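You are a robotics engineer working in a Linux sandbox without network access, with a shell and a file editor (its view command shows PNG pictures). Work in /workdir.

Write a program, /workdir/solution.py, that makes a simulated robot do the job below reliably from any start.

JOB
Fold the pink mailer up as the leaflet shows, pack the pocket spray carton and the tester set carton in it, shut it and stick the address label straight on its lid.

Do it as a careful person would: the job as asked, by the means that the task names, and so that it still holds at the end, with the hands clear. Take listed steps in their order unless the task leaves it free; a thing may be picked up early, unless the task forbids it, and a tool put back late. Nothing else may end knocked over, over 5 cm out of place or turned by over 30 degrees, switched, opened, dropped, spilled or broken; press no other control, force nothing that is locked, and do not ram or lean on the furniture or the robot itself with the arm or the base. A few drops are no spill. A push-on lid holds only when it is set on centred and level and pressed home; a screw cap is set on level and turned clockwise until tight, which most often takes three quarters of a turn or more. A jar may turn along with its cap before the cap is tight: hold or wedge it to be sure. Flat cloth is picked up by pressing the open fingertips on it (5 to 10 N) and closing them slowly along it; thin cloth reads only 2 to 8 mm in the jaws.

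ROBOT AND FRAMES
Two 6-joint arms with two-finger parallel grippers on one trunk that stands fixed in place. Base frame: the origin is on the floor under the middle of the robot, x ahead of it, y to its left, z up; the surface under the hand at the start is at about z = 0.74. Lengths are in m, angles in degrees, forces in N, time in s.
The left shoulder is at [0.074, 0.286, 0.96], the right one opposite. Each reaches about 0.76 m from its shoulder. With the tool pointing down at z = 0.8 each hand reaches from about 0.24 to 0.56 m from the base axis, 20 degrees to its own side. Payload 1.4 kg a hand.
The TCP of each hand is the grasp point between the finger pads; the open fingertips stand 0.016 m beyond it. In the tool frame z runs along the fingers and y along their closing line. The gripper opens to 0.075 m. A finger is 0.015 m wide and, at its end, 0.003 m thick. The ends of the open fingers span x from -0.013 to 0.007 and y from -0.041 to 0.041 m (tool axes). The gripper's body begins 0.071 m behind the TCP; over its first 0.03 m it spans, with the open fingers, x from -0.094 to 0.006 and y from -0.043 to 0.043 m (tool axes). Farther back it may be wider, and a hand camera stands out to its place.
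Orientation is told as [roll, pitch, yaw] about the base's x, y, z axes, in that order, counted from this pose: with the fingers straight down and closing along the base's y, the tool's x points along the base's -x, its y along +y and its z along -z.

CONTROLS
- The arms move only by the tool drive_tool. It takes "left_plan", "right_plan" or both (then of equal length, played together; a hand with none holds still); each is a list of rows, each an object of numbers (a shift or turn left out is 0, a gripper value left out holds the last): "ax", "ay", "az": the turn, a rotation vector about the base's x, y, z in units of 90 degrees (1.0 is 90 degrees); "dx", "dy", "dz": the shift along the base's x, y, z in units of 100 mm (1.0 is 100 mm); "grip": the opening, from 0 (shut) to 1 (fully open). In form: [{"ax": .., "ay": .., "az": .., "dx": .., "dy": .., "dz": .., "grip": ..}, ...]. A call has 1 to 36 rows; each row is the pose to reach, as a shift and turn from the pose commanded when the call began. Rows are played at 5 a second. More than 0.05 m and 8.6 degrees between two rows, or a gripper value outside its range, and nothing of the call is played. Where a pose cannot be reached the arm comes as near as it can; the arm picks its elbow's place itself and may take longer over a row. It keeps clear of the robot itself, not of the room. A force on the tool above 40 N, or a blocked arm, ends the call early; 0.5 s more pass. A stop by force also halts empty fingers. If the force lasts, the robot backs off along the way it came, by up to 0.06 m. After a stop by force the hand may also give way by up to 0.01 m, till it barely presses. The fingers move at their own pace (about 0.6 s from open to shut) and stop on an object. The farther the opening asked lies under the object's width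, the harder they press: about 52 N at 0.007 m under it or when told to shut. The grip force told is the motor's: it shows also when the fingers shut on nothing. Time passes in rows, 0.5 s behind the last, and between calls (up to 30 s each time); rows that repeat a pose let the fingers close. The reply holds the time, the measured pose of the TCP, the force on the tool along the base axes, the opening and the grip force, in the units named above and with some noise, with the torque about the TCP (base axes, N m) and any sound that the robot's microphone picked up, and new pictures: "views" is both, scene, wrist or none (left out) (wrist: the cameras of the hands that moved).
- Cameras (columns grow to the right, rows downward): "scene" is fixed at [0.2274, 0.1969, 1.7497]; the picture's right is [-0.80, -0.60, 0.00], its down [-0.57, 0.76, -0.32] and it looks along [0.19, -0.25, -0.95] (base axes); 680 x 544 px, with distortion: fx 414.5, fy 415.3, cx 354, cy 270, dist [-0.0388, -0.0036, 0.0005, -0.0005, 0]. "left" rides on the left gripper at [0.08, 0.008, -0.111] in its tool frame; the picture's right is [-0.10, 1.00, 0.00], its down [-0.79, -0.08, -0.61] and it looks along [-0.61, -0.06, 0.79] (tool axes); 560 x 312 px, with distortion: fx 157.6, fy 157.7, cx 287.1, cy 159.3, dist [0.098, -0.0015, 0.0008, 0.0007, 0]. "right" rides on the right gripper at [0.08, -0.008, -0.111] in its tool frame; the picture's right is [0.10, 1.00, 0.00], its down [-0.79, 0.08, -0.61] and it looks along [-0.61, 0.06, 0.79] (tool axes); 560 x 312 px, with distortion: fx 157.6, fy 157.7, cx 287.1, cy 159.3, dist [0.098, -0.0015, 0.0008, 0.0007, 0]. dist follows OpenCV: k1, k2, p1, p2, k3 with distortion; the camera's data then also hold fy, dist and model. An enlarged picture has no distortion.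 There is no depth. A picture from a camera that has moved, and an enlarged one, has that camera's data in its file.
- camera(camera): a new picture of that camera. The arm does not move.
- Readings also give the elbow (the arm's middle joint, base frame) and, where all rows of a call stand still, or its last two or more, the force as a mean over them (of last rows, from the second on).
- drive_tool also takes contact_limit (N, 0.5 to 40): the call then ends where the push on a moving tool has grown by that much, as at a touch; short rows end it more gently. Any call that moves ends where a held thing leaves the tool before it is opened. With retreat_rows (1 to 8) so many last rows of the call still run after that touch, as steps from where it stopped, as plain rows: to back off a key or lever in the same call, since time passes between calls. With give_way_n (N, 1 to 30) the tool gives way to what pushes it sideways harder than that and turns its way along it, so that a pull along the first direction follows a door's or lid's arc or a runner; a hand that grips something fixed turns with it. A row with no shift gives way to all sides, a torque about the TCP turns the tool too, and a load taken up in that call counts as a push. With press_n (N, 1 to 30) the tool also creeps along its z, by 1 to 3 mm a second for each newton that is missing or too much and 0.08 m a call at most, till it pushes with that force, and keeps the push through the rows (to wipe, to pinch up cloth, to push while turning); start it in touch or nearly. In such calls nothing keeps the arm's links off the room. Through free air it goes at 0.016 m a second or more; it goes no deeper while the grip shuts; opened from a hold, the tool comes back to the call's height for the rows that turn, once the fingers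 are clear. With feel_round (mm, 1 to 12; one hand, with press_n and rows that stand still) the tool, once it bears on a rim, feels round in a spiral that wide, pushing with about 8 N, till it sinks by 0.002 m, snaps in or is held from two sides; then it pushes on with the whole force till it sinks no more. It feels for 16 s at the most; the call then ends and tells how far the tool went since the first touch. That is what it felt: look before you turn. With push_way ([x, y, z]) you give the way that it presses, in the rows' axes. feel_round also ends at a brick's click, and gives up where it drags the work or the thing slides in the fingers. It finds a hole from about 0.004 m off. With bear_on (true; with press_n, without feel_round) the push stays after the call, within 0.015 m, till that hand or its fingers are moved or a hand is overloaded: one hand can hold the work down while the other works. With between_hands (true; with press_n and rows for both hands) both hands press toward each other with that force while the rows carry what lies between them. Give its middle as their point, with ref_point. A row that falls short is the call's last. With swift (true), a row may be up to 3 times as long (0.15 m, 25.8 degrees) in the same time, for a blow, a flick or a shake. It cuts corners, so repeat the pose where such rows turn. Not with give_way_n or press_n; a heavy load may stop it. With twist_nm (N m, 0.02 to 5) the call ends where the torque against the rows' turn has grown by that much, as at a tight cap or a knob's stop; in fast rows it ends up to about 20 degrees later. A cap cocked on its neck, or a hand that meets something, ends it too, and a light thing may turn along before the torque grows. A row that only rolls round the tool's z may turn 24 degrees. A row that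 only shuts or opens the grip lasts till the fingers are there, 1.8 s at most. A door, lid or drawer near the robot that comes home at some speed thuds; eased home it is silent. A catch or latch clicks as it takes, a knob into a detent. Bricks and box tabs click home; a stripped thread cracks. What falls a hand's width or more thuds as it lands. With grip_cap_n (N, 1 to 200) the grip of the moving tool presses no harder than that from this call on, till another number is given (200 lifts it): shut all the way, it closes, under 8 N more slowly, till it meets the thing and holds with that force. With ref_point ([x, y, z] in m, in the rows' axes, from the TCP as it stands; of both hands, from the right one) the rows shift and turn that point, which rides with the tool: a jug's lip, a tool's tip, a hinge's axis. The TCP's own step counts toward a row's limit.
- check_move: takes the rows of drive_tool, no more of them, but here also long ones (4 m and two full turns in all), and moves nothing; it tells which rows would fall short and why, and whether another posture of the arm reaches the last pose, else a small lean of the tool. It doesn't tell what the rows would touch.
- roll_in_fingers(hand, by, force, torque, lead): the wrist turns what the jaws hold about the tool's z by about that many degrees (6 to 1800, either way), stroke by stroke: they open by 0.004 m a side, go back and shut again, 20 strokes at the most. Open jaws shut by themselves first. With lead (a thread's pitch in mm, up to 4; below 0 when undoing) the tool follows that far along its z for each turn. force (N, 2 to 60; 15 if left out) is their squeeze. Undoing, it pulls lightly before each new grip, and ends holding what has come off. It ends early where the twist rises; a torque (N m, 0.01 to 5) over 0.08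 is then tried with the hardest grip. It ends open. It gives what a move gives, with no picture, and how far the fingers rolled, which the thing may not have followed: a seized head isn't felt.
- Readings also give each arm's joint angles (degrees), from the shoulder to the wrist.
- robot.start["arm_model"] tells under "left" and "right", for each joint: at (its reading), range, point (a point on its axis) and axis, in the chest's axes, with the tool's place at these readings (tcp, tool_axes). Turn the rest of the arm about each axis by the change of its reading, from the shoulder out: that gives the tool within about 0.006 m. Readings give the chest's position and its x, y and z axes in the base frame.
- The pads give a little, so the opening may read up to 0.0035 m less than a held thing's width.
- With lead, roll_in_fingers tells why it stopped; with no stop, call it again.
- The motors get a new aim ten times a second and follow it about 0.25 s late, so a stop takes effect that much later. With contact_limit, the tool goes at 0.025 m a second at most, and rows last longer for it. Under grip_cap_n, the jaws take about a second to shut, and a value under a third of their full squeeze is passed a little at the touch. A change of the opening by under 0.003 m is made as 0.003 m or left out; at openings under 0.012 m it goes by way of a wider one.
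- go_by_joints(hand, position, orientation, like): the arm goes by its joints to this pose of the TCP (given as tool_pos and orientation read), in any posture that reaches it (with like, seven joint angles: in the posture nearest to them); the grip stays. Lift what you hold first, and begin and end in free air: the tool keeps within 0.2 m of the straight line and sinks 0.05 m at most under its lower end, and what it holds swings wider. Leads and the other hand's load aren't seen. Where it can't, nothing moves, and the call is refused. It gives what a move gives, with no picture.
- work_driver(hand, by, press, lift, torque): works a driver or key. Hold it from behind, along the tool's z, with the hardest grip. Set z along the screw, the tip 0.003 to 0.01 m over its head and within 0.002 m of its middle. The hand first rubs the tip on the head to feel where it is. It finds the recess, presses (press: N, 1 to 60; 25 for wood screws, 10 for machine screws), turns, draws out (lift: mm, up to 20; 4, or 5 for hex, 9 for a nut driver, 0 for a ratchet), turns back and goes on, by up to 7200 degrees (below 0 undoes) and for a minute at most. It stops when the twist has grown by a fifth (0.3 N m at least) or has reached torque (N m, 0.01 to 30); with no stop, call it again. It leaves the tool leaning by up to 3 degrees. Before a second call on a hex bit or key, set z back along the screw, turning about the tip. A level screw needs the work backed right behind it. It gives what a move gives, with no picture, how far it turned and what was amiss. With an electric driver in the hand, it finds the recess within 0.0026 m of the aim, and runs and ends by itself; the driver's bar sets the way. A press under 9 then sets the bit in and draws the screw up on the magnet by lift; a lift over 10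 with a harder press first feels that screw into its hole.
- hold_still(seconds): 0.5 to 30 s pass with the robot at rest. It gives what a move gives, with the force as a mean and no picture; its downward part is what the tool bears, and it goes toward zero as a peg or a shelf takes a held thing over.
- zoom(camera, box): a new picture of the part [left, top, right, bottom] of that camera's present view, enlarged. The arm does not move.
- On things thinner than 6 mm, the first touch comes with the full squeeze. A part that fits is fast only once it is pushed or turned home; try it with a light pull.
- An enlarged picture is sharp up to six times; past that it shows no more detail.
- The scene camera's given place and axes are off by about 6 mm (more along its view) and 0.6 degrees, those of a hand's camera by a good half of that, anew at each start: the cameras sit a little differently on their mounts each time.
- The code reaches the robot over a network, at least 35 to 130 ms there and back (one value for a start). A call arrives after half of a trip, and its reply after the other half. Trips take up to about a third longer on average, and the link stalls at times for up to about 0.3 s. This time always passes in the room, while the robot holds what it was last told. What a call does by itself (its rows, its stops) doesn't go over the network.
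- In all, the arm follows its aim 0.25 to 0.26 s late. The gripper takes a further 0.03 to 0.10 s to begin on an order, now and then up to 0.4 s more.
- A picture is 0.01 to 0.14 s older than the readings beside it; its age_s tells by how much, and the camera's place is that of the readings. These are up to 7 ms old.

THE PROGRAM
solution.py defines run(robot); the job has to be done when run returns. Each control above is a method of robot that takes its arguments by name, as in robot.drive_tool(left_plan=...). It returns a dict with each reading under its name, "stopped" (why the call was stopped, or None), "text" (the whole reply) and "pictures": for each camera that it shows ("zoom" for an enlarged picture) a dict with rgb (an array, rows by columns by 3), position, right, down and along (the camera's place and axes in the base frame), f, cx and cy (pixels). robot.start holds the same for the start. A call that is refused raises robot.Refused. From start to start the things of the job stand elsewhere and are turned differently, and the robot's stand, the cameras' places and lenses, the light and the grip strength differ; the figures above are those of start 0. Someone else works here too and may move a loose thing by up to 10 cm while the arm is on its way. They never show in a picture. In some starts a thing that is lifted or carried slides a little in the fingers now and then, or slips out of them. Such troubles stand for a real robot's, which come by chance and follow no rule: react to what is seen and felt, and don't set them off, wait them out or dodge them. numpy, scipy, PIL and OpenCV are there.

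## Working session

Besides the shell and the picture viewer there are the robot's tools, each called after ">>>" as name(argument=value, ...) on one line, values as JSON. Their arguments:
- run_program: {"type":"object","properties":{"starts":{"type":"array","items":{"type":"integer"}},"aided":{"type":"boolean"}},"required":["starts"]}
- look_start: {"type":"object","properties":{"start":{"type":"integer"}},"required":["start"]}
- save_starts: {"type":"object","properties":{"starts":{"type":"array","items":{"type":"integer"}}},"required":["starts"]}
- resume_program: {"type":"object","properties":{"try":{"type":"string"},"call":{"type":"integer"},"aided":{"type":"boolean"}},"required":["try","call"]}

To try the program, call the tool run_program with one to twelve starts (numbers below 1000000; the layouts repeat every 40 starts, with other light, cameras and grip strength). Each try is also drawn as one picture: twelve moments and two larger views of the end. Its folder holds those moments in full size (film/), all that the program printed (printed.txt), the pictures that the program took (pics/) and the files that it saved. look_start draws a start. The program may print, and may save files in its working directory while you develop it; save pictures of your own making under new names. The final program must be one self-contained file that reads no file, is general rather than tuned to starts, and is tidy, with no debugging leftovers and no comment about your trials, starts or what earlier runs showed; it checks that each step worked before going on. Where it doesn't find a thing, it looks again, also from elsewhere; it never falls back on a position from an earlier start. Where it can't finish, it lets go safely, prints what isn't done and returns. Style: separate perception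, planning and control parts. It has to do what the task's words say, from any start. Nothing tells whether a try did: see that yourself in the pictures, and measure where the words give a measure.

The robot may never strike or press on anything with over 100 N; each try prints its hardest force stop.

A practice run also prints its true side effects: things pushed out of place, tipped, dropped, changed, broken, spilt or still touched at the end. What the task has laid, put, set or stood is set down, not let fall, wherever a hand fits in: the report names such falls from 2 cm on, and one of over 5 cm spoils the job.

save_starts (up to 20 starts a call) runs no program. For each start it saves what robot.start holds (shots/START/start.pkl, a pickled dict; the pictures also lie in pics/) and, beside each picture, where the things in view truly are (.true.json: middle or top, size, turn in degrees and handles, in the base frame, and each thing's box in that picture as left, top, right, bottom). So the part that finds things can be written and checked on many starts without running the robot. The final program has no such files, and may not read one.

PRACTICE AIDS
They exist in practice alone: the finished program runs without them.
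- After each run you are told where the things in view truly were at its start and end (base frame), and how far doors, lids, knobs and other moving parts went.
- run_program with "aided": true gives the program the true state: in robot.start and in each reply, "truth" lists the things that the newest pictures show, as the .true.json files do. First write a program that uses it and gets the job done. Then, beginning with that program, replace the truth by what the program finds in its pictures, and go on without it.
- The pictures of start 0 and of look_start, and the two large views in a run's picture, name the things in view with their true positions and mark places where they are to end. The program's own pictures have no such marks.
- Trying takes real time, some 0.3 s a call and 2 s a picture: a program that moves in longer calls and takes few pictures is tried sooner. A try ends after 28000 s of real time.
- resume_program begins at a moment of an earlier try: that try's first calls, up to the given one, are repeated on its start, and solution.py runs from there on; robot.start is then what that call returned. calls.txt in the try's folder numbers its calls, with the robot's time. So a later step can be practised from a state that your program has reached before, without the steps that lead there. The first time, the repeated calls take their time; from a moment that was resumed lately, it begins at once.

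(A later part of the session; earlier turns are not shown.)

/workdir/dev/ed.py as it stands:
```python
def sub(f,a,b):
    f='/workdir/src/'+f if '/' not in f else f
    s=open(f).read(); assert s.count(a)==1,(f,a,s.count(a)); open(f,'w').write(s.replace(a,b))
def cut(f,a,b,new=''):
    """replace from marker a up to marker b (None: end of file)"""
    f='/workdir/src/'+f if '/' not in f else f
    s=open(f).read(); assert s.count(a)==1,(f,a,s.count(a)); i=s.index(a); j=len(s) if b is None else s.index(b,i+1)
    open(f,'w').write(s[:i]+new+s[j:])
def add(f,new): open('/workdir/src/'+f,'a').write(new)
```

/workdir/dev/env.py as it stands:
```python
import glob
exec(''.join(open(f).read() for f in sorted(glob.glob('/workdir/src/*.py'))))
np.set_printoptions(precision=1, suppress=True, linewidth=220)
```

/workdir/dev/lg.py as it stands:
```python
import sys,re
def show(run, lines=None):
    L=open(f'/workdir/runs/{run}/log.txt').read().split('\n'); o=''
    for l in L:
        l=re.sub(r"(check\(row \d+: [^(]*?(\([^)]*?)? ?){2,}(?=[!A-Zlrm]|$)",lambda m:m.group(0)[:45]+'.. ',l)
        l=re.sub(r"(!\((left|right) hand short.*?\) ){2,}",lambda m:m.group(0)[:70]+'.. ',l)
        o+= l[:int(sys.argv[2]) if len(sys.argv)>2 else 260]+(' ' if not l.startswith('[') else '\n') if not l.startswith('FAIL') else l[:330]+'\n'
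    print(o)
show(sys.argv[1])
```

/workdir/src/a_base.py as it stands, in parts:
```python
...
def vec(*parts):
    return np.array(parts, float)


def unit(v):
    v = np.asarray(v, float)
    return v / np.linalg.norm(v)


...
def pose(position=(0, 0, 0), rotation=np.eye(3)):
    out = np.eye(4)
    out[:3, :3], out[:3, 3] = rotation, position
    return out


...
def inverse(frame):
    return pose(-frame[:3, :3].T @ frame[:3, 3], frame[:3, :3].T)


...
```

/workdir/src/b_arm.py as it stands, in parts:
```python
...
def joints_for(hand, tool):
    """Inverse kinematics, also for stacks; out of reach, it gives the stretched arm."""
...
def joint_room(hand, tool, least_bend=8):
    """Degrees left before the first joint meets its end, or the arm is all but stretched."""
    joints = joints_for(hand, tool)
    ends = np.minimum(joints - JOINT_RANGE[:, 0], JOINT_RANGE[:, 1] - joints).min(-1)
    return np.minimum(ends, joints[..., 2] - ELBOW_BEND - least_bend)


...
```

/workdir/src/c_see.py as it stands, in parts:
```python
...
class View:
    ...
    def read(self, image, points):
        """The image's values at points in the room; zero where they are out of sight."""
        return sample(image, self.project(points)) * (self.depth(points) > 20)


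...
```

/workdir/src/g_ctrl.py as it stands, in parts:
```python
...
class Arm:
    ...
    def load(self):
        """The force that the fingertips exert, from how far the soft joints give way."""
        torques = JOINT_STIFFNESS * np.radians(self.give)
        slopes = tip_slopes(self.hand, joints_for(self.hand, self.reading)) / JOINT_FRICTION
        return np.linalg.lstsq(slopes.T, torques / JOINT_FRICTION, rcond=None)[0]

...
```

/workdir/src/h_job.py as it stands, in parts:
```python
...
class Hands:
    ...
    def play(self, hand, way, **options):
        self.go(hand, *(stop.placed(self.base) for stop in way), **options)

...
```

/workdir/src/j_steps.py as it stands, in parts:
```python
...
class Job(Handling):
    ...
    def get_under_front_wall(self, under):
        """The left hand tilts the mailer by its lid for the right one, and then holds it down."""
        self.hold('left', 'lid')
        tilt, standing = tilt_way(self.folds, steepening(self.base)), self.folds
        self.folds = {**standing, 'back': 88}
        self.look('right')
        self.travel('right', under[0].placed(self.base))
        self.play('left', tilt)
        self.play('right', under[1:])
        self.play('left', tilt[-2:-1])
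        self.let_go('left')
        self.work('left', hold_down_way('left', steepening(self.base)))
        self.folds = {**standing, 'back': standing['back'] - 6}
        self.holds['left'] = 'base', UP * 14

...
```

>>> run_program(starts=[17,18,19,3,5,7], aided=true)

```text
start 17: the program ran to its end; ended at 876 s after 537 calls; force stops 3, the hardest at 40 N; side effects: none; picture: runs/141_start17/film.png
truly, at the start (base frame, m): pink mailer middle [0.33, -0.009, 0.741], turned -153.0 degrees; pocket spray carton middle [0.281, 0.172, 0.749], turned 77.0 degrees; pink mailer inside top [0.332, -0.013, 0.742], turned -153.0 degrees; tester set carton middle [0.472, 0.195, 0.748], turned 159.0 degrees; address label middle [0.412, -0.329, 0.815], turned -128.0 degrees; pink mailer right back ear middle [0.271, -0.128, 0.741], turned to 0.0 degrees (shut 90.0, open 0.0); pink mailer right lid wing middle [0.315, -0.197, 0.741], turned to 0.0 degrees (shut 90.0, open 0.0); pink mailer back wall middle [0.367, -0.081, 0.741], turned to -0.0 degrees (shut 90.0, open 0.0); pink mailer lid middle [0.403, -0.151, 0.741], turned to -0.0 degrees (shut 90.0, open 0.0); pink mailer right outer wall middle [0.226, -0.062, 0.741], turned to -0.0 degrees (shut 90.0, open 0.0); pink mailer front wall middle [0.294, 0.062, 0.741], turned to 0.0 degrees (shut 90.0, open 0.0); pink mailer left front ear middle [0.389, 0.11, 0.741], turned to -0.0 degrees (shut 90.0, open 0.0); pink mailer right wall top middle [0.198, -0.076, 0.741], turned to -0.0 degrees (shut 90.0, open 0.0); pink mailer right inner wall middle [0.17, -0.091, 0.741], turned to -0.0 degrees (shut 90.0, open 0.0); pink mailer tuck flap middle [0.437, -0.219, 0.741], turned to -0.0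 degrees (shut 90.0, open 0.0); pink mailer right front ear middle [0.2, 0.013, 0.741], turned to -0.0 degrees (shut 90.0, open 0.0)
truly, at the end (base frame, m): pink mailer middle [0.415, -0.046, 0.741], turned -93.0 degrees; pocket spray carton middle [0.603, 0.245, 0.749], turned 149.0 degrees; pink mailer inside top [0.419, -0.046, 0.742], turned -93.0 degrees; tester set carton middle [0.528, 0.193, 0.748], turned 159.0 degrees; address label middle [0.412, -0.329, 0.815], turned -128.0 degrees; label feeder middle [0.446, -0.356, 0.777], turned -128.0 degrees; pink mailer right lid wing middle [0.458, -0.147, 0.85], turned to 0.4 degrees (shut 90.0, open 0.0); pink mailer right wall top middle [0.411, -0.13, 0.8], turned to 83.4 degrees (shut 90.0, open 0.0); pink mailer right front ear middle [0.382, -0.129, 0.769], turned to 89.4 degrees (shut 90.0, open 0.0); pink mailer right outer wall middle [0.411, -0.133, 0.771], turned to 89.6 degrees (shut 90.0, open 0.0); pink mailer right inner wall middle [0.411, -0.127, 0.772], turned to 95.8 degrees (shut 90.0, open 0.0)
truly, parts that move: pink mailer right back ear turns from 90 (shut) to 0 (open) degrees: 0 at the start, -4 to 145.7 on the way, 89.4 at the end; pink mailer right lid wing turns from 90 (shut) to 0 (open) degrees: 0 at the start, 0 to 0.6 on the way, 0.4 at the end; pink mailer back wall turns from 90 (shut) to 0 (open) degrees: -0 at the start, -0.1 to 137.9 on the way, 89.4 at the end; pink mailer lid turns from 90 (shut) to 0 (open) degrees: -0 at the start, -2.6 to 16.9 on the way, 5 at the end; pink mailer right outer wall turns from 90 (shut) to 0 (open) degrees: -0 at the start, -0 to 89.9 on the way, 89.6 at the end; pink mailer front wall turns from 90 (shut) to 0 (open) degrees: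 0 at the start, 0 to 143.9 on the way, 90.2 at the end; pink mailer left front ear turns from 90 (shut) to 0 (open) degrees: -0 at the start, -17.4 to 138.4 on the way, 89.4 at the end; pink mailer right wall top turns from 90 (shut) to 0 (open) degrees: -0 at the start, -0 to 88.5 on the way, 83.4 at the end
FAIL pack spray: a hand was stopped on its way l<-1,-3,0> sp<-8,-10,1> MOVED sp<-6,-8,0> !!STOP@417(stopped in row 9 (left hand): the force on the tool passed its limit a) 
FAIL pack spray: a hand was stopped on its way CLEAR@422(a hand was stopped on its way) l<-0,-3,0> sp<-20,-17,-0> MOVED sp<3,-2,-0> MOVED sp<-2,-7,-0> !!STOP@456(stopped in row 8 (left hand): the force on the tool passed its limit a) 
FAIL pack spray: a thing does not lie still CLEAR@461(a hand was stopped on its way) !!STOP@464(stopped in row 1 (left hand): the force on the tool passed its limit a) l<-1,-3,0> sp<-29,-19,-1> MOVED sp<2,-4,-0> MOVED sp<-11,-13,-0> MOVED sp<3,-3,0> MOVED 
FAIL pack spray: the spray cannot be made out CLEAR@498(a thing does not lie still) l<-1,-2,0> 
GAVE UP in step 14: the spray cannot be made out
END t=876 i+96 i-96 L5 t+83 t-83 T0 sp(-300,173,-118)z9 te(-245,100,-108)z8 la(283,12,-35)z75

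start 18: the program ran to its end; ended at 534 s after 304 calls; force stops 0; side effects: none; picture: runs/141_start18/film.png
truly, at the start (base frame, m): pink mailer middle [0.431, 0.048, 0.741], turned -116.0 degrees; pocket spray carton middle [0.38, 0.272, 0.749], turned -138.0 degrees; pink mailer inside top [0.434, 0.047, 0.742], turned -116.0 degrees; tester set carton middle [0.62, 0.22, 0.748], turned 113.0 degrees; address label middle [0.298, -0.241, 0.815], turned -87.0 degrees; pink mailer right inner wall middle [0.351, -0.113, 0.741], turned to -0.0 degrees (shut 90.0, open 0.0); pink mailer right wall top middle [0.365, -0.085, 0.741], turned to -0.0 degrees (shut 90.0, open 0.0); pink mailer right outer wall middle [0.379, -0.056, 0.741], turned to -0.0 degrees (shut 90.0, open 0.0); label feeder middle [0.341, -0.239, 0.777], turned -87.0 degrees; pink mailer right front ear middle [0.313, -0.012, 0.741], turned to -0.0 degrees (shut 90.0, open 0.0); pink mailer left front ear middle [0.407, 0.179, 0.741], turned to -0.0 degrees (shut 90.0, open 0.0); pink mailer right back ear middle [0.454, -0.082, 0.741], turned to 0.0 degrees (shut 90.0, open 0.0); pink mailer front wall middle [0.359, 0.084, 0.741], turned to 0.0 degrees (shut 90.0, open 0.0); pink mailer left outer wall middle [0.482, 0.153, 0.741], turned to -0.0 degrees (shut 90.0, open 0.0); pink mailer left wall top middle [0.497, 0.182, 0.741], turned to -0.0 degrees (shut 90.0, open 0.0); pink mailer left inner wall middle [0.511, 0.21, 0.741], turned to -0.0 degrees (shut 90.0, open 0.0)
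truly, at the end (base frame, m): pink mailer middle [0.65, 0.107, 0.741], turned 24.0 degrees; pocket spray carton middle [0.38, 0.272, 0.749], turned -138.0 degrees; pink mailer inside top [0.648, 0.111, 0.742], turned 24.0 degrees; tester set carton middle [0.279, 0.165, 0.748], turned 90.0 degrees; address label middle [0.298, -0.241, 0.815], turned -87.0 degrees; label feeder middle [0.341, -0.239, 0.777], turned -87.0 degrees
truly, parts that move: pink mailer right inner wall turns from 90 (shut) to 0 (open) degrees: -0 at the start, -0 to 1.3 on the way, 1.3 at the end; pink mailer right wall top turns from 90 (shut) to 0 (open) degrees: -0 at the start, -0.3 to 1.3 on the way, 1.3 at the end; pink mailer right outer wall turns from 90 (shut) to 0 (open) degrees: -0 at the start, -0.1 to 0.9 on the way, 0.7 at the end; pink mailer right front ear turns from 90 (shut) to 0 (open) degrees: -0 at the start, -0 to 2.2 on the way, 1.3 at the end; pink mailer left front ear turns from 90 (shut) to 0 (open) degrees: -0 at the start, -0.4 to 1.5 on the way, 1 at the end; pink mailer right back ear turns from 90 (shut) to 0 (open) degrees: 0 at the start, -2.4 to 0.2 on the way, 0.2 at the end; pink mailer front wall turns from 90 (shut) to 0 (open) degrees: 0 at the start, -0.9 to 0.3 on the way, 0.1 at the end; pink mailer left outer wall turns from 90 (shut) to 0 (open) degrees: -0 at the start, -4.3 to 2.7 on the way, 0 at the end
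FAIL raise_front_wall: the front wall does not stand l<0,1,-1> r<-1,-3,0> !!STOP@189(stopped in row 11 (left hand): the arm was blocked; the commanded pose) CLEAR@189(a hand was stopped on its way) m<-4,17,14 L4/59 B87/62 F40/0> B=62 L=59
FAIL raise_front_wall: the front wall does not stand CLEAR@206(the front wall does not stand) l<25,92,30 L4/59 B83/62 F40/0> MOVED l<68,-8,2 L4/54 B90/65 F45/-0> MOVED l<-18,11,12 L4/57 B89/50 F53/0> MOVED l<1,1,-1 L4/55 B86/52 F53/0> MOVED CLEAR@254(a thing does not lie still) m<0,-1,-1 L4/67 B89/73 F3/0> B=73 L=67
FAIL raise_front_wall: the front wall does not stand CLEAR@267(the front wall does not stand) l<3,-1,-1 L4/67 B92/73> CLEAR@282(the fingers missed the card) m<0,-2,-1 L4/67 B88/73 F-1/0> 
GAVE UP in step 5: the front wall does not stand
END t=534 B73 be+0 be-1 F0 fe+1 fe-1 i+1 i-0 L67 o+1 o-0 t+1 t-1 T0 sp(-180,261,-162)z9 te(-315,204,66)z8 la(-463,-175,-111)z75

start 19: the program ran to its end; ended at 1115 s after 548 calls; force stops 0; side effects: none; picture: runs/141_start19/film.png
truly, at the start (base frame, m): pink mailer middle [0.458, 0.041, 0.741], turned -121.0 degrees; pocket spray carton middle [0.377, 0.347, 0.749], turned 168.0 degrees; pink mailer inside top [0.461, 0.039, 0.742], turned -121.0 degrees; tester set carton middle [0.584, 0.355, 0.748], turned -75.0 degrees; address label middle [0.38, -0.255, 0.815], turned -87.0 degrees; pink mailer right front ear middle [0.335, -0.01, 0.741], turned to -0.0 degrees (shut 90.0, open 0.0); pink mailer right inner wall middle [0.365, -0.113, 0.741], turned to -0.0 degrees (shut 90.0, open 0.0); pink mailer right wall top middle [0.381, -0.087, 0.741], turned to -0.0 degrees (shut 90.0, open 0.0); pink mailer right outer wall middle [0.398,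 -0.059, 0.741], turned to -0.0 degrees (shut 90.0, open 0.0); pink mailer front wall middle [0.389, 0.082, 0.741], turned to 0.0 degrees (shut 90.0, open 0.0); pink mailer right back ear middle [0.47, -0.091, 0.741], turned to 0.0 degrees (shut 90.0, open 0.0); label feeder middle [0.423, -0.253, 0.777], turned -87.0 degrees; pink mailer left front ear middle [0.445, 0.173, 0.741], turned to -0.0 degrees (shut 90.0, open 0.0); pink mailer back wall middle [0.527, -0.001, 0.741], turned to -0.0 degrees (shut 90.0, open 0.0); pink mailer right lid wing middle [0.544, -0.126, 0.741], turned to 0.0 degrees (shut 90.0, open 0.0); pink mailer left outer wall middle [0.517, 0.141, 0.741], turned to -0.0 degrees (shut 90.0, open 0.0)
truly, at the end (base frame, m): pink mailer middle [0.374, -0.007, 0.741], turned -99.0 degrees; address label middle [0.377, -0.029, 0.799], turned -100.0 degrees; label feeder middle [0.423, -0.253, 0.777], turned -87.0 degrees; pink mailer right wall top middle [0.361, -0.09, 0.8], turned to 92.5 degrees (shut 90.0, open 0.0); pink mailer right outer wall middle [0.36, -0.093, 0.771], turned to 89.5 degrees (shut 90.0, open 0.0); pink mailer right front ear middle [0.332, -0.086, 0.769], turned to 89.4 degrees (shut 90.0, open 0.0); pink mailer right inner wall middle [0.361, -0.087, 0.771], turned to 86.8 degrees (shut 90.0, open 0.0)
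truly, parts that move: pink mailer right front ear turns from 90 (shut) to 0 (open) degrees: -0 at the start, -11.9 to 140.6 on the way, 89.4 at the end; pink mailer right inner wall turns from 90 (shut) to 0 (open) degrees: -0 at the start, -0 to 109.9 on the way, 86.8 at the end; pink mailer right wall top turns from 90 (shut) to 0 (open) degrees: -0 at the start, -0.3 to 93.4 on the way, 92.5 at the end; pink mailer right outer wall turns from 90 (shut) to 0 (open) degrees: -0 at the start, -0.1 to 89.9 on the way, 89.5 at the end; pink mailer front wall turns from 90 (shut) to 0 (open) degrees: 0 at the start, 0 to 141.9 on the way, 89.4 at the end; pink mailer right back ear turns from 90 (shut) to 0 (open) degrees: 0 at the start, -1.5 to 154 on the way, 89.5 at the end; pink mailer left front ear turns from 90 (shut) to 0 (open) degrees: -0 at the start, -11.9 to 133.3 on the way, 89.4 at the end; pink mailer back wall turns from 90 (shut) to 0 (open) degrees: -0 at the start, -0.1 to 136.4 on the way, 91 at the end
END t=1114 i-95 t-85 sp(-3,-1,2)z11 te(-3,-10,-177)z29 la(21,6,-1)z59

start 3: the program ran to its end; ended at 506 s after 275 calls; force stops 0; side effects: none; picture: runs/141_start3/film.png
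truly, at the start (base frame, m): pink mailer middle [0.496, -0.137, 0.741], turned -1.0 degrees; pocket spray carton middle [0.385, 0.206, 0.749], turned 97.0 degrees; pink mailer inside top [0.496, -0.133, 0.742], turned -1.0 degrees; tester set carton middle [0.631, 0.233, 0.748], turned -146.0 degrees; address label middle [0.431, -0.392, 0.815], turned -121.0 degrees; pink mailer left inner wall middle [0.316, -0.134, 0.741], turned to -0.0 degrees (shut 90.0, open 0.0); pink mailer left lid wing middle [0.4, 0.025, 0.741], turned to 0.0 degrees (shut 90.0, open 0.0); pink mailer left wall top middle [0.347, -0.135, 0.741], turned to -0.0 degrees (shut 90.0, open 0.0); pink mailer left outer wall middle [0.379, -0.135, 0.741], turned to -0.0 degrees (shut 90.0, open 0.0); pink mailer left back ear middle [0.39, -0.057, 0.741], turned to 0.0 degrees (shut 90.0, open 0.0); pink mailer left front ear middle [0.388, -0.214, 0.741], turned to -0.0 degrees (shut 90.0, open 0.0); pink mailer lid middle [0.498, 0.022, 0.741], turned to -0.0 degrees (shut 90.0, open 0.0); pink mailer tuck flap middle [0.499, 0.098, 0.741], turned to -0.0 degrees (shut 90.0, open 0.0); pink mailer front wall middle [0.494, -0.217, 0.741], turned to 0.0 degrees (shut 90.0, open 0.0); pink mailer back wall middle [0.497, -0.057, 0.741], turned to -0.0 degrees (shut 90.0, open 0.0); label feeder middle [0.468, -0.414, 0.777], turned -121.0 degrees
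truly, at the end (base frame, m): pink mailer middle [0.402, -0.035, 0.787], turned 1.0 degrees; pocket spray carton middle [0.625, 0.148, 0.749], turned -150.0 degrees; pink mailer inside top [0.402, -0.032, 0.784], turned 1.0 degrees; tester set carton middle [0.631, 0.233, 0.748], turned -146.0 degrees; address label middle [0.431, -0.392, 0.815], turned -121.0 degrees; label feeder middle [0.468, -0.414, 0.777], turned -121.0 degrees; pink mailer tuck flap middle [0.398, 0.158, 0.799], turned to 0.1 degrees (shut 90.0, open 0.0); pink mailer left front ear middle [0.296, -0.072, 0.858], turned to 0.7 degrees (shut 90.0, open 0.0); pink mailer front wall middle [0.403, -0.071, 0.859], turned to 1.4 degrees (shut 90.0, open 0.0)
truly, parts that move: pink mailer left inner wall turns from 90 (shut) to 0 (open) degrees: -0 at the start, -0 to -0 on the way, -0 at the end; pink mailer left lid wing turns from 90 (shut) to 0 (open) degrees: 0 at the start, 0 to 0.5 on the way, 0.4 at the end; pink mailer left wall top turns from 90 (shut) to 0 (open) degrees: -0 at the start, -0 to -0 on the way, -0 at the end; pink mailer left outer wall turns from 90 (shut) to 0 (open) degrees: -0 at the start, -0.5 to 0.2 on the way, -0.4 at the end; pink mailer left back ear turns from 90 (shut) to 0 (open) degrees: 0 at the start, -10.9 to 0.4 on the way, -1.1 at the end; pink mailer left front ear turns from 90 (shut) to 0 (open) degrees: -0 at the start, -0 to 0.9 on the way, 0.7 at the end; pink mailer lid turns from 90 (shut) to 0 (open) degrees: -0 at the start, -0.4 to 56.2 on the way, 27.6 at the end; pink mailer tuck flap turns from 90 (shut) to 0 (open) degrees: -0 at the start, -14 to 3.3 on the way, 0.1 at the end
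FAIL raise_front_wall: the front wall does not stand l<1,2,-0> r<-2,-0,0> m<-1,-0,0 L4/32 F-0/1> B=89 L=32
FAIL raise_front_wall: the front wall does not stand CLEAR@189(the front wall does not stand) l<-1,-1,0 L4/32> MOVED l<-1,-1,-0 L4/32> CLEAR@210(the fingers missed the card) m<-1,0,0 L4/32 B104/89 F1/1> 
FAIL raise_front_wall: the mailer is not where it was CLEAR@222(the front wall does not stand) l<-2,3,0 L4/32 B109/89> r<-7,11,-3 L4/38 B97/72 fe-16/1 F11/1> B=63 L=28
GAVE UP in step 5: the mailer is not where it was
END t=506 B63 be+0 be--1 F1 fe+1 fe-1 i+-0 i--0 L28 o+1 o--0 t+-0 t--0 T0 sp(226,179,-151)z9 te(234,264,-147)z8 la(23,-357,-122)z75

start 5: the program ran to its end; ended at 1061 s after 520 calls; force stops 0; side effects: none; picture: runs/141_start5/film.png
truly, at the start (base frame, m): pink mailer middle [0.341, 0.105, 0.741], turned 132.0 degrees; pocket spray carton middle [0.327, 0.306, 0.749], turned 28.0 degrees; pink mailer inside top [0.338, 0.103, 0.742], turned 132.0 degrees; tester set carton middle [0.528, 0.297, 0.748], turned -125.0 degrees; address label middle [0.356, -0.237, 0.815], turned -92.0 degrees; pink mailer left lid wing middle [0.287, -0.075, 0.741], turned to 0.0 degrees (shut 90.0, open 0.0); pink mailer lid middle [0.221, -0.001, 0.741], turned to -0.0 degrees (shut 90.0, open 0.0); pink mailer right front ear middle [0.329, 0.237, 0.741], turned to -0.0 degrees (shut 90.0, open 0.0); pink mailer left back ear middle [0.353, -0.027, 0.741], turned to 0.0 degrees (shut 90.0, open 0.0); pink mailer back wall middle [0.28, 0.052, 0.741], turned to -0.0 degrees (shut 90.0, open 0.0); pink mailer tuck flap middle [0.165, -0.052, 0.741], turned to -0.0 degrees (shut 90.0, open 0.0); pink mailer right wall top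 middle [0.242, 0.216, 0.741], turned to -0.0 degrees (shut 90.0, open 0.0); pink mailer right inner wall middle [0.221, 0.239, 0.741], turned to -0.0 degrees (shut 90.0, open 0.0); pink mailer right outer wall middle [0.263, 0.192, 0.741], turned to -0.0 degrees (shut 90.0, open 0.0); pink mailer left outer wall middle [0.418, 0.018, 0.741], turned to -0.0 degrees (shut 90.0, open 0.0); pink mailer front wall middle [0.4, 0.159, 0.741], turned to 0.0 degrees (shut 90.0, open 0.0)
truly, at the end (base frame, m): pink mailer middle [0.41, 0.0, 0.741], turned -91.0 degrees; address label middle [0.412, -0.02, 0.799], turned -91.0 degrees; label feeder middle [0.399, -0.238, 0.777], turned -92.0 degrees; pink mailer left wall top middle [0.411, 0.085, 0.8], turned to 83.9 degrees (shut 90.0, open 0.0)
truly, parts that move: pink mailer left lid wing turns from 90 (shut) to 0 (open) degrees: 0 at the start, 0 to 166.1 on the way, 98.5 at the end; pink mailer lid turns from 90 (shut) to 0 (open) degrees: -0 at the start, -15 to 91.5 on the way, 91.5 at the end; pink mailer right front ear turns from 90 (shut) to 0 (open) degrees: -0 at the start, -13.3 to 142.8 on the way, 89.4 at the end; pink mailer left back ear turns from 90 (shut) to 0 (open) degrees: 0 at the start, -3.5 to 142.9 on the way, 89.5 at the end; pink mailer back wall turns from 90 (shut) to 0 (open) degrees: -0 at the start, -0.1 to 137.6 on the way, 91 at the end; pink mailer tuck flap turns from 90 (shut) to 0 (open) degrees: -0 at the start, -2.9 to 115 on the way, 88.1 at the end; pink mailer right wall top turns from 90 (shut) to 0 (open) degrees: -0 at the start, -0 to 91.7 on the way, 88.1 at the end; pink mailer right inner wall turns from 90 (shut) to 0 (open) degrees: -0 at the start, -0 to 108.7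 on the way, 91.2 at the end
END t=1060 i-95 t-84 sp(0,0,1)z11 te(0,-3,-179)z29 la(20,2,0)z59

start 7: the program ran to its end; ended at 422 s after 267 calls; force stops 0; side effects: none; picture: runs/141_start7/film.png
truly, at the start (base frame, m): pink mailer middle [0.374, 0.027, 0.741], turned -110.0 degrees; pocket spray carton middle [0.369, 0.295, 0.749], turned -34.0 degrees; pink mailer inside top [0.378, 0.025, 0.742], turned -110.0 degrees; tester set carton middle [0.517, 0.297, 0.748], turned -145.0 degrees; address label middle [0.433, -0.366, 0.815], turned -95.0 degrees; pink mailer left front ear middle [0.335, 0.153, 0.741], turned to -0.0 degrees (shut 90.0, open 0.0); pink mailer left wall top middle [0.424, 0.167, 0.741], turned to -0.0 degrees (shut 90.0, open 0.0); pink mailer left inner wall middle [0.434, 0.196, 0.741], turned to -0.0 degrees (shut 90.0, open 0.0); pink mailer left outer wall middle [0.413, 0.136, 0.741], turned to -0.0 degrees (shut 90.0, open 0.0); pink mailer right front ear middle [0.264, -0.047, 0.741], turned to -0.0 degrees (shut 90.0, open 0.0); pink mailer right wall top middle [0.324, -0.114, 0.741], turned to -0.0 degrees (shut 90.0, open 0.0); pink mailer right outer wall middle [0.335, -0.083, 0.741], turned to -0.0 degrees (shut 90.0, open 0.0); pink mailer right inner wall middle [0.314, -0.143, 0.741], turned to -0.0 degrees (shut 90.0, open 0.0); pink mailer front wall middle [0.298, 0.053, 0.741], turned to 0.0 degrees (shut 90.0, open 0.0); pink mailer left back ear middle [0.484, 0.101, 0.741], turned to 0.0 degrees (shut 90.0, open 0.0); pink mailer right back ear middle [0.413, -0.1, 0.741], turned to 0.0 degrees (shut 90.0, open 0.0)
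truly, at the end (base frame, m): pink mailer middle [0.462, -0.133, 0.741], turned 15.0 degrees; pocket spray carton middle [0.369, 0.295, 0.749], turned -34.0 degrees; pink mailer inside top [0.461, -0.129, 0.742], turned 15.0 degrees; tester set carton middle [0.582, 0.337, 0.748], turned 179.0 degrees; address label middle [0.433, -0.366, 0.815], turned -95.0 degrees; label feeder middle [0.476, -0.369, 0.777], turned -95.0 degrees; pink mailer left front ear middle [0.379, -0.236, 0.742], turned to 0.8 degrees (shut 90.0, open 0.0); pink mailer left inner wall middle [0.288, -0.178, 0.741], turned to 0.0 degrees (shut 90.0, open 0.0); pink mailer left lid wing middle [0.358, -0.127, 0.836], turned to 0.0 degrees (shut 90.0, open 0.0); pink mailer tuck flap middle [0.467, -0.152, 0.89], turned to 8.9 degrees (shut 90.0, open 0.0); pink mailer left wall top middle [0.318, -0.17, 0.741], turned to -0.0 degrees (shut 90.0, open 0.0); pink mailer left outer wall middle [0.349, -0.162, 0.741], turned to 0.0 degrees (shut 90.0, open 0.0); pink mailer front wall middle [0.482, -0.211, 0.741], turned to 0.3 degrees (shut 90.0, open 0.0); pink mailer left back ear middle [0.344, -0.104, 0.768], turned to 1.2 degrees (shut 90.0, open 0.0); pink mailer lid middle [0.454, -0.102, 0.836], turned to 54.8 degrees (shut 90.0, open 0.0)
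truly, parts that move: pink mailer left front ear turns from 90 (shut) to 0 (open) degrees: -0 at the start, -0 to 0.9 on the way, 0.8 at the end; pink mailer left wall top turns from 90 (shut) to 0 (open) degrees: -0 at the start, -0 to -0 on the way, -0 at the end; pink mailer left inner wall turns from 90 (shut) to 0 (open) degrees: -0 at the start, -0 to -0 on the way, 0 at the end; pink mailer left outer wall turns from 90 (shut) to 0 (open) degrees: -0 at the start, -0 to 2.5 on the way, 0 at the end; pink mailer right front ear turns from 90 (shut) to 0 (open) degrees: -0 at the start, -0 to 0.2 on the way, 0.1 at the end; pink mailer right wall top turns from 90 (shut) to 0 (open) degrees: -0 at the start, -0 to 0.8 on the way, 0.6 at the end; pink mailer right outer wall turns from 90 (shut) to 0 (open) degrees: -0 at the start, -0 to 1.3 on the way, 1.1 at the end; pink mailer right inner wall turns from 90 (shut) to 0 (open) degrees: -0 at the start, -0 to -0 on the way, -0 at the end
FAIL raise_front_wall: the front wall does not stand l<2,-0,-0> r<-2,0,0> !!STOP@182(stopped in row 11 (left hand): the arm was blocked; the commanded pose) CLEAR@182(a hand was stopped on its way) m<-2,7,2 L4/55 B108/76 F7/0> B=76 L=55 T=9
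FAIL raise_front_wall: the front wall does not stand CLEAR@199(the front wall does not stand) l<-4,10,4 L4/55 B106/76 F18/0> check(row 22: joint 4 at its end (1 is at the  0.064) CLEAR@218(the left hand cannot get where it is needed) m<-1,1,-0 L4/55 B105/76 F-0/0> 
FAIL raise_front_wall: the front wall does not stand CLEAR@229(the front wall does not stand) l<-4,11,4 L4/55 B106/76 F18/0> check(row 22: joint 4 at its end (1 is at the  0.064) CLEAR@246(the left hand cannot get where it is needed) m<-1,2,0 L4/55 B105/76 F-0/0> 
GAVE UP in step 5: the front wall does not stand
END t=422 B76 be+0 be-1 F0 fe+0 fe-1 i+-0 i-0 L55 o+1 o-0 t+1 t--0 T9 sp(21,437,-49)z9 te(238,423,164)z8 la(-88,-218,-110)z75
```

```bash
cd /workdir && cat > /tmp/e.py <<'E'
exec(open('/workdir/dev/ed.py').read())
sub('j_steps.py', "self.play('left', tilt[-2:-1])", "self.play('left', tilt[-2:0:-1])")
E
python /tmp/e.py; python dev/lg.py 141_start17 330 | sed -n '1p;4,12p' | grep -v "^fold_e\|^roll\|^lock" | cut -c1-330; sed -n '/^class Table/,/^class Survey/p' src/c_see.py
```

```text
calibrate  put_aside spray la<5,-3,0> sp<-1,1,-0> te<2,1,1> la<5,-3,0> sp<-0,4,-1> sp<8,-11,1>  lay_out_blank(411,-29,7) te<11,-10,-0>  calibrate  [s3 153]
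bring l front(390,90,-82) l<1,-0,1>  [s6 238]
bring r front(405,-30,-90) te<3,-2,0> r<1,-1,0>  [s10 337]
FAIL pack spray: a hand was stopped on its way l<-1,-3,0> sp<-8,-10,1> MOVED sp<-6,-8,0> !!STOP@417(stopped in row 9 (left hand): the force on the tool passed its limit a) 
class Table:
    """The table's near and left edges, and the distance to what stands at its back."""

    LOW, HIGH, BACK = vec(60, -560), vec(900, 620), 470

    def __init__(self, views, covered):
        grid = level_grid(self.LOW, self.HIGH, CELL, TABLE)
        green = np.any([view.read(view.colours['green'], grid) > 0.9 for view in views], 0)
        free = cv2.morphologyEx(np.uint8(green), cv2.MORPH_OPEN, np.ones((3, 3)))
        self.near = grid[np.argmax(free.sum(1) > 30), 0, 0]
        self.left = grid[0, ::-1][np.argmax(free.sum(0)[::-1] > 30), 1]
        for block in covered:
            free |= block.distance(grid) < 14
        blocked = (free == 0) & (grid[..., 0] > self.BACK) & (grid[..., 1] < self.left - 10)
        blocked = cv2.morphologyEx(np.uint8(blocked), cv2.MORPH_OPEN, np.ones((21, 21)))
        self.room = CELL * (cv2.distanceTransform(1 - blocked, cv2.DIST_L2, 5)
                            - cv2.distanceTransform(blocked, cv2.DIST_L2, 5))

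    def distance(self, points):
        cells = np.clip((points[..., :2] - self.LOW) / CELL, 0, vec(*self.room.shape) - 1).astype(int)
        return self.room[cells[..., 0], cells[..., 1]] + np.maximum(points[..., 2] - TABLE, 0) / 5

    def inset(self, points):
        return np.minimum(points[..., 0] - self.near, self.left - points[..., 1])


# ============================================================== perception: the robot's own errors


def camera_place(view, tool, mount):
    on_hand = inverse(view.reading) @ view.told
    return tool @ nudge(mount, on_hand[:3, 3]) @ on_hand


def camera_from_blank(view, base):
    """Where the camera is if the flat blank lies at `base`, with its information; or None."""
    centre = base[:3, 3]
    values, information, agreed = fit_outline(
        [view], MAILER, lambda values: (inverse(nudge(values, centre)) @ base, {}),
        vec(12, 12, 12, 4, 4, 4), 30)
    return (nudge(values, centre) @ view.frame, information) if agreed >= 70 else None


def fingertip_pixels(view):
    """The outermost pixel of each open finger in a hand camera's enlarged picture."""
    on_hand = inverse(view.reading) @ view.told
    found = []
    for s in (1, -1):
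        corner = vec(3.5, s * (view.gap / 2 + 1.5), 14.5)
        guess, root = view.project([corner, corner + (0, s * 1.5, -15)], on_hand)
        dark = cv2.morphologyEx(np.uint8(view.colours['dark']), cv2.MORPH_OPEN, np.ones((3, 3)))
        labels = cv2.connectedComponents(dark)[1]
        rows, columns = np.nonzero(labels)
        near = np.hypot(columns - guess[0], rows - guess[1]) < 70
        if near.sum() < 200:
            continue
        finger = np.bincount(labels[rows[near], columns[near]]).argmax()
        pixels = np.stack([columns, rows], 1)[near & (labels[rows, columns] == finger)]
        way = unit(guess - root)
        ahead = pixels @ way
        end = pixels[ahead > ahead.max() - 4].mean(0)
        end = end + way * (ahead.max() - end @ way)
        beyond = end + np.array(arc((0, 0), 14, -70, 70, 7)) @ [way, way[::-1] * (1, -1)]
        if sample(view.colours['pink'], beyond).min() > 0.5 and np.linalg.norm(end - guess) < 45:
            found.append((corner, end))
    return found


class Survey:
```

View /workdir/runs/141_start17/snaps.png

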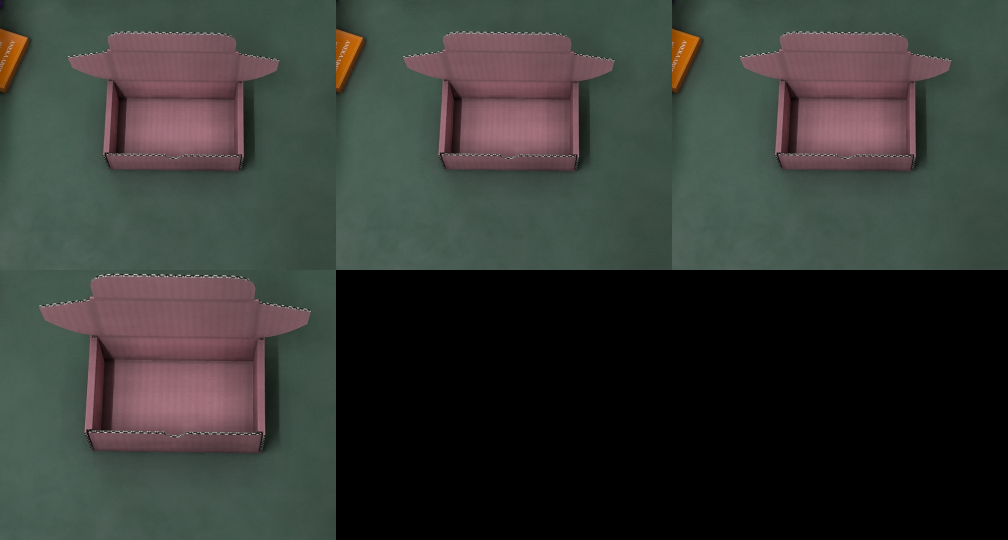

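```bash
cd /workdir && ls runs/141_start17/pics | grep left | tail -24 | head -12 | tr '\n' ' '; sed -n 404,418p runs/141_start17/calls.txt | awk '{printf "%s:%s ", $1, substr($4,1,5)}'; cat dev/mont.py
```

```text
517_left.json 517_left.png 521_left.json 521_left.png 524_left.json 524_left.png 528_left.json 528_left.png 531_left.json 531_left.png 542_left.json 542_left.png 404:drive 405:camer 406:camer 407:check 408:drive 409:camer 410:check 411:drive 412:camer 413:drive 414:drive 415:drive 416:check 417:drive 418:check import sys,glob
from PIL import Image,ImageDraw
cols=int(sys.argv[1]); W=int(sys.argv[2]); fs=sys.argv[3:]
ims=[Image.open(f).convert('RGB') for f in fs]
ims=[i.resize((W,int(i.height*W/i.width)),Image.LANCZOS) for i in ims]
rows=[ims[i:i+cols] for i in range(0,len(ims),cols)]
M=Image.new('RGB',(W*cols,sum(max(i.height for i in r) for r in rows)));y=0;k=0
for r in rows:
    for j,i in enumerate(r):
        M.paste(i,(j*W,y)); ImageDraw.Draw(M).text((j*W+3,y+3),fs[k].split('/')[-1][:-4],fill=(255,255,0)); k+=1
    y+=max(i.height for i in r)
M.save('/tmp/m.png'); print(M.size)
```

```bash
cd /workdir && ls runs/141_start17/pics | grep "left.png" | awk -F_ '$1>395 && $1<470' | tr '\n' ' '; python dev/mont.py 2 460 $(ls runs/141_start17/pics/*left.png | awk -F/ '{split($NF,a,"_"); if (a[1]>398 && a[1]<425) print}' | head -4)
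```

```text
396_left.png 400_left.png 405_left.png 423_left.png 432_left.png 436_left.png 439_left.png 443_left.png 446_left.png 464_left.png 468_left.png (920, 512)
```

View /tmp/m.png

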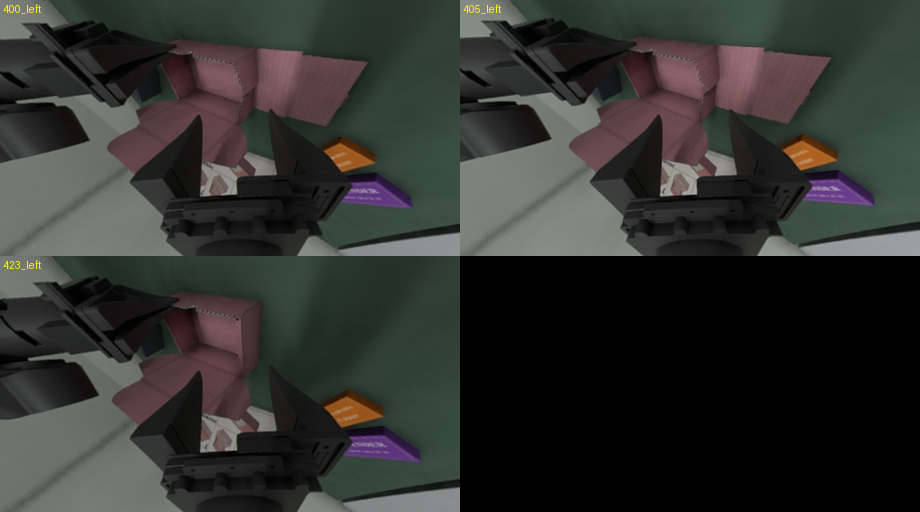

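```bash
cd /workdir && python dev/mont.py 2 460 runs/141_start17/pics/{436,439,443,446}_left.png
```

```text
(920, 512)
```

View /tmp/m.png

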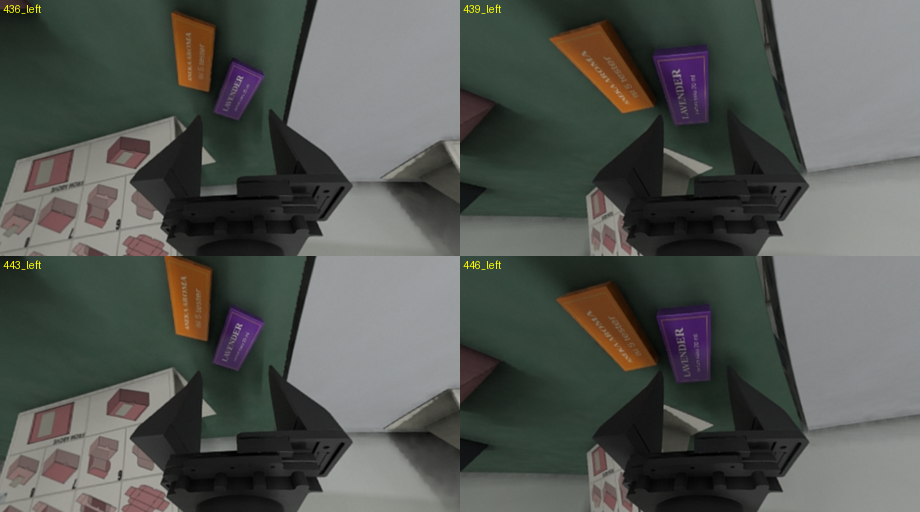

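```bash
cd /workdir && sed -n 1,125p src/b_arm.py
```

```text
# ============================================================== the robot's shape

FULL_GAP = 75.0
TIP = vec(1, 0, 16)
WRIST = vec(-44, 0, -166)
SHOULDER = vec(60, 300, 960)
UPPER_ARM, FOREARM, WRIST_LINK, ELBOW_BEND = 264.0, 252.2, 74.0, 13.76
JOINT_RANGE = np.array([[-148, 173], [-88, 118], [2, 175], [-88, 88], [2, 178], [-118, 118]])
UP = vec(0, 0, 1)


def arm_places(hand, joints):
    """Forward kinematics, also for stacks: the elbow, the forearm's end and the tool's pose."""
    s = SIDE[hand]
    swing, lift, elbow, pitch, side, roll = np.moveaxis(np.asarray(joints, float)[..., None], -2, 0)
    out = cosd(swing) * (1, 0, 0) - s * sind(swing) * (0, 1, 0)
    fore, bend = lift + elbow - ELBOW_BEND, lift + elbow + pitch
    link = out * sind(bend) + UP * cosd(bend)
    knee = SHOULDER * (1, s, 1) + out * (20 + UPPER_ARM * sind(lift)) + UP * UPPER_ARM * cosd(lift)
    end = knee + FOREARM * (out * sind(fore) + UP * cosd(fore))
    z = link * sind(side) + s * cosd(side) * np.cross(UP, out)
    x = out * cosd(bend) - UP * sind(bend)
    x = x * cosd(roll) - s * sind(roll) * np.cross(z, x)
    tool = np.zeros(x.shape[:-1] + (4, 4))
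    tool[..., :3, :3] = np.stack([x, np.cross(z, x), z], -1)
    tool[..., :3, 3], tool[..., 3, 3] = end + link * WRIST_LINK - tool[..., :3, :3] @ WRIST, 1
    return knee, end, tool


def tool_pose(hand, joints):
    return arm_places(hand, joints)[2]


def joints_for(hand, tool):
    """Inverse kinematics, also for stacks; out of reach, it gives the stretched arm."""
    s = SIDE[hand]
    wrist = apply(tool, WRIST) - SHOULDER * (1, s, 1)
    out = wrist * (1, 1, 0) / np.hypot(wrist[..., :1], wrist[..., 1:2])
    z = tool[..., :3, 2]
    bend = np.degrees(np.arctan2(dot(z, out), z[..., 2])) % 360
    far = dot(wrist, out) - 20 - WRIST_LINK * sind(bend)
    high = wrist[..., 2] - WRIST_LINK * cosd(bend)
    spread = (far ** 2 + high ** 2 - UPPER_ARM ** 2 - FOREARM ** 2) / (2 * UPPER_ARM * FOREARM)
    knee = np.arccos(np.clip(spread, -1, 1))
    lift = np.degrees(np.arctan2(far, high)
                      - np.arctan2(FOREARM * np.sin(knee), UPPER_ARM + FOREARM * np.cos(knee)))
    elbow = np.degrees(knee) + ELBOW_BEND
    x = out * cosd(bend)[..., None] - UP * sind(bend)[..., None]
    side = np.arccos(np.clip(s * dot(z, np.cross(UP, out)), -1, 1))
    roll = np.arctan2(dot(tool[..., :3, 0], np.cross(z, x)), dot(tool[..., :3, 0], x))
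    return np.stack([-s * np.degrees(np.arctan2(out[..., 1], out[..., 0])), lift, elbow,
                     bend - lift - elbow, np.degrees(side), -s * np.degrees(roll)], -1)


def joint_room(hand, tool, least_bend=8):
    """Degrees left before the first joint meets its end, or the arm is all but stretched."""
    joints = joints_for(hand, tool)
    ends = np.minimum(joints - JOINT_RANGE[:, 0], JOINT_RANGE[:, 1] - joints).min(-1)
    return np.minimum(ends, joints[..., 2] - ELBOW_BEND - least_bend)


def pointing(way, camera):
    """Tool axes with the fingers along `way` and the hand's camera on the side of `camera`."""
    z = unit(way)
    x = unit(np.asarray(camera, float) - z * (z @ camera))
    return np.stack([x, np.cross(z, x), z], 1)


def lean(hand, inward=0.0, forward=0.0, yaw=0.0):
    """Tool axes with the fingers tilted from straight down towards the middle and ahead."""
    s = SIDE[hand]
    return turn((-s * inward, 0, 0)) @ turn((0, -forward, 0)) @ turn((0, 0, s * yaw)) @ DOWN


def within_reach(hand, tool, room=8):
    """The pose, drawn towards the arm's own place as far as is needed to reach it."""
    way = unit((vec(300, SIDE[hand] * 280, 0) - tool[:3, 3]) * (1, 1, 0))
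    options = [pose(way * shift) @ tool for shift in range(0, 300, 10)]
    return next((option for option in options if joint_room(hand, option) >= room), options[-1])


def tip_at(point, rotation, across=0.0):
    """The tool pose with the fingertips at a point, or the spot `across` from their middle."""
    return pose(point - rotation @ (TIP + (0, across, 0)), rotation)


def tip_slopes(hand, joints):
    """How the fingertips move with each joint, in metres per radian."""
    tips = apply(tool_pose(hand, joints + np.eye(7, 6) * 0.01), TIP)
    return (tips[:6] - tips[6]).T / np.radians(0.01) / 1000


def within_range(joints, room=3):
    return np.clip(joints, JOINT_RANGE[:, 0] + room, JOINT_RANGE[:, 1] - room)


def nearest_in_range(hand, joints):
    """Joint angles within their range that keep the fingertips in place and turn the tool least."""
    goal, found = tool_pose(hand, joints), within_range(joints)
    for _ in range(6 * (found != joints).any()):
        errors = np.array([np.append(apply(tool, TIP) - apply(goal, TIP), turn_of(tool[:3, :3] @ goal[:3, :3].T) / 5)
                           for tool in tool_pose(hand, found + np.eye(7, 6) * 0.01)])
        slopes = (errors[:6] - errors[6]).T / 0.01
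        pushed_out = within_range(found + np.sign(joints - found) * 0.1) == found
        step = np.linalg.solve(slopes.T @ slopes + np.diag(0.01 + 1e6 * pushed_out * (found != joints)),
                               -slopes.T @ errors[6])
        found = within_range(found + np.clip(step, -10, 10))
    return found


def hand_balls(gap):
    """Balls (x, y, z, radius) in tool axes that fill the hand and its camera."""
    finger = [(1, 12, 5.5), (-3, 0, 8), (-4, -15, 11), (-22, -16, 10), (-8, -36, 14),
              (-36, -36, 14), (-9, -55, 16), (-42, -55, 16), (-78, -55, 15)]
    wide = max(43, gap / 2 + 28) - 15
    return np.array(
        [(x, s * (gap / 2 + radius * (0.4 - z / 110)), z, radius)
         for x, z, radius in finger for s in (1, -1)]
        + [(x, y, -73, 16) for x in (-80, -56, -32, -8) for y in (-wide, 0, wide)]
        + [(-44, 0, -105, 31), (-44, 0, -132, 31), (*WRIST, 46),
           (25, 0, -100, 12), (55, 0, -112, 12), (85, 0, -118, 24)])
```

```bash
cd /workdir && cat > /tmp/a.py <<'E'
exec(open('/workdir/dev/env.py').read())
import json
for n in (432, 436, 439, 443, 446, 464, 468, 471):
    try: d = json.load(open(f'/workdir/runs/141_start17/pics/{n}_left.json'))
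    except Exception as e: continue
    cam = pose(vec(*d['position']) * 1000, np.array([d['right'], d['down'], d['along']]).T)
    mount = pose((80, 8, -111), np.array([unit(vec(-.1, 1, 0)), unit(vec(-.79, -.08, -.61)), unit(vec(-.61, -.06, .79))]).T)
    tool = cam @ inverse(mount); tool[:3, :3] = Rotation.from_matrix(tool[:3, :3]).as_matrix()
    print(n, tool[:3, 3], joints_for('left', tool), joint_room('left', tool))
E
python /tmp/a.py
```

```text
432 [392.3  72.2 879.3] [ 20.   19.2 115.6  15.8 120.6  25.2] 57.378877279906206
436 [572.2 242.5 869.4] [ 5.8 56.7 45.4 62.2 91.3  2.4] 23.671070138825208
439 [605.9 245.3 810.7] [  5.8  66.   41.1  55.2  96.4 -25.6] 19.335084744473
443 [582.  242.2 868.3] [ 5.7 60.8 37.9 65.4 91.4  1.5] 16.138372116658395
446 [599.8 244.2 809.6] [  6.   64.1  45.2  53.4  96.3 -25.4] 23.39888858268194
464 [390.2  71.6 884. ] [ 20.3  17.8 116.3  15.8 119.8  26.5] 58.19086864771435
468 [575.8 245.1 869.6] [ 5.4 58.1 42.7 63.5 91.5  1.6] 20.931096679246856
471 [623.8 247.7 812.4] [  3.5  56.8  61.3  33.4 103.  -27.5] 39.495351516883076
```

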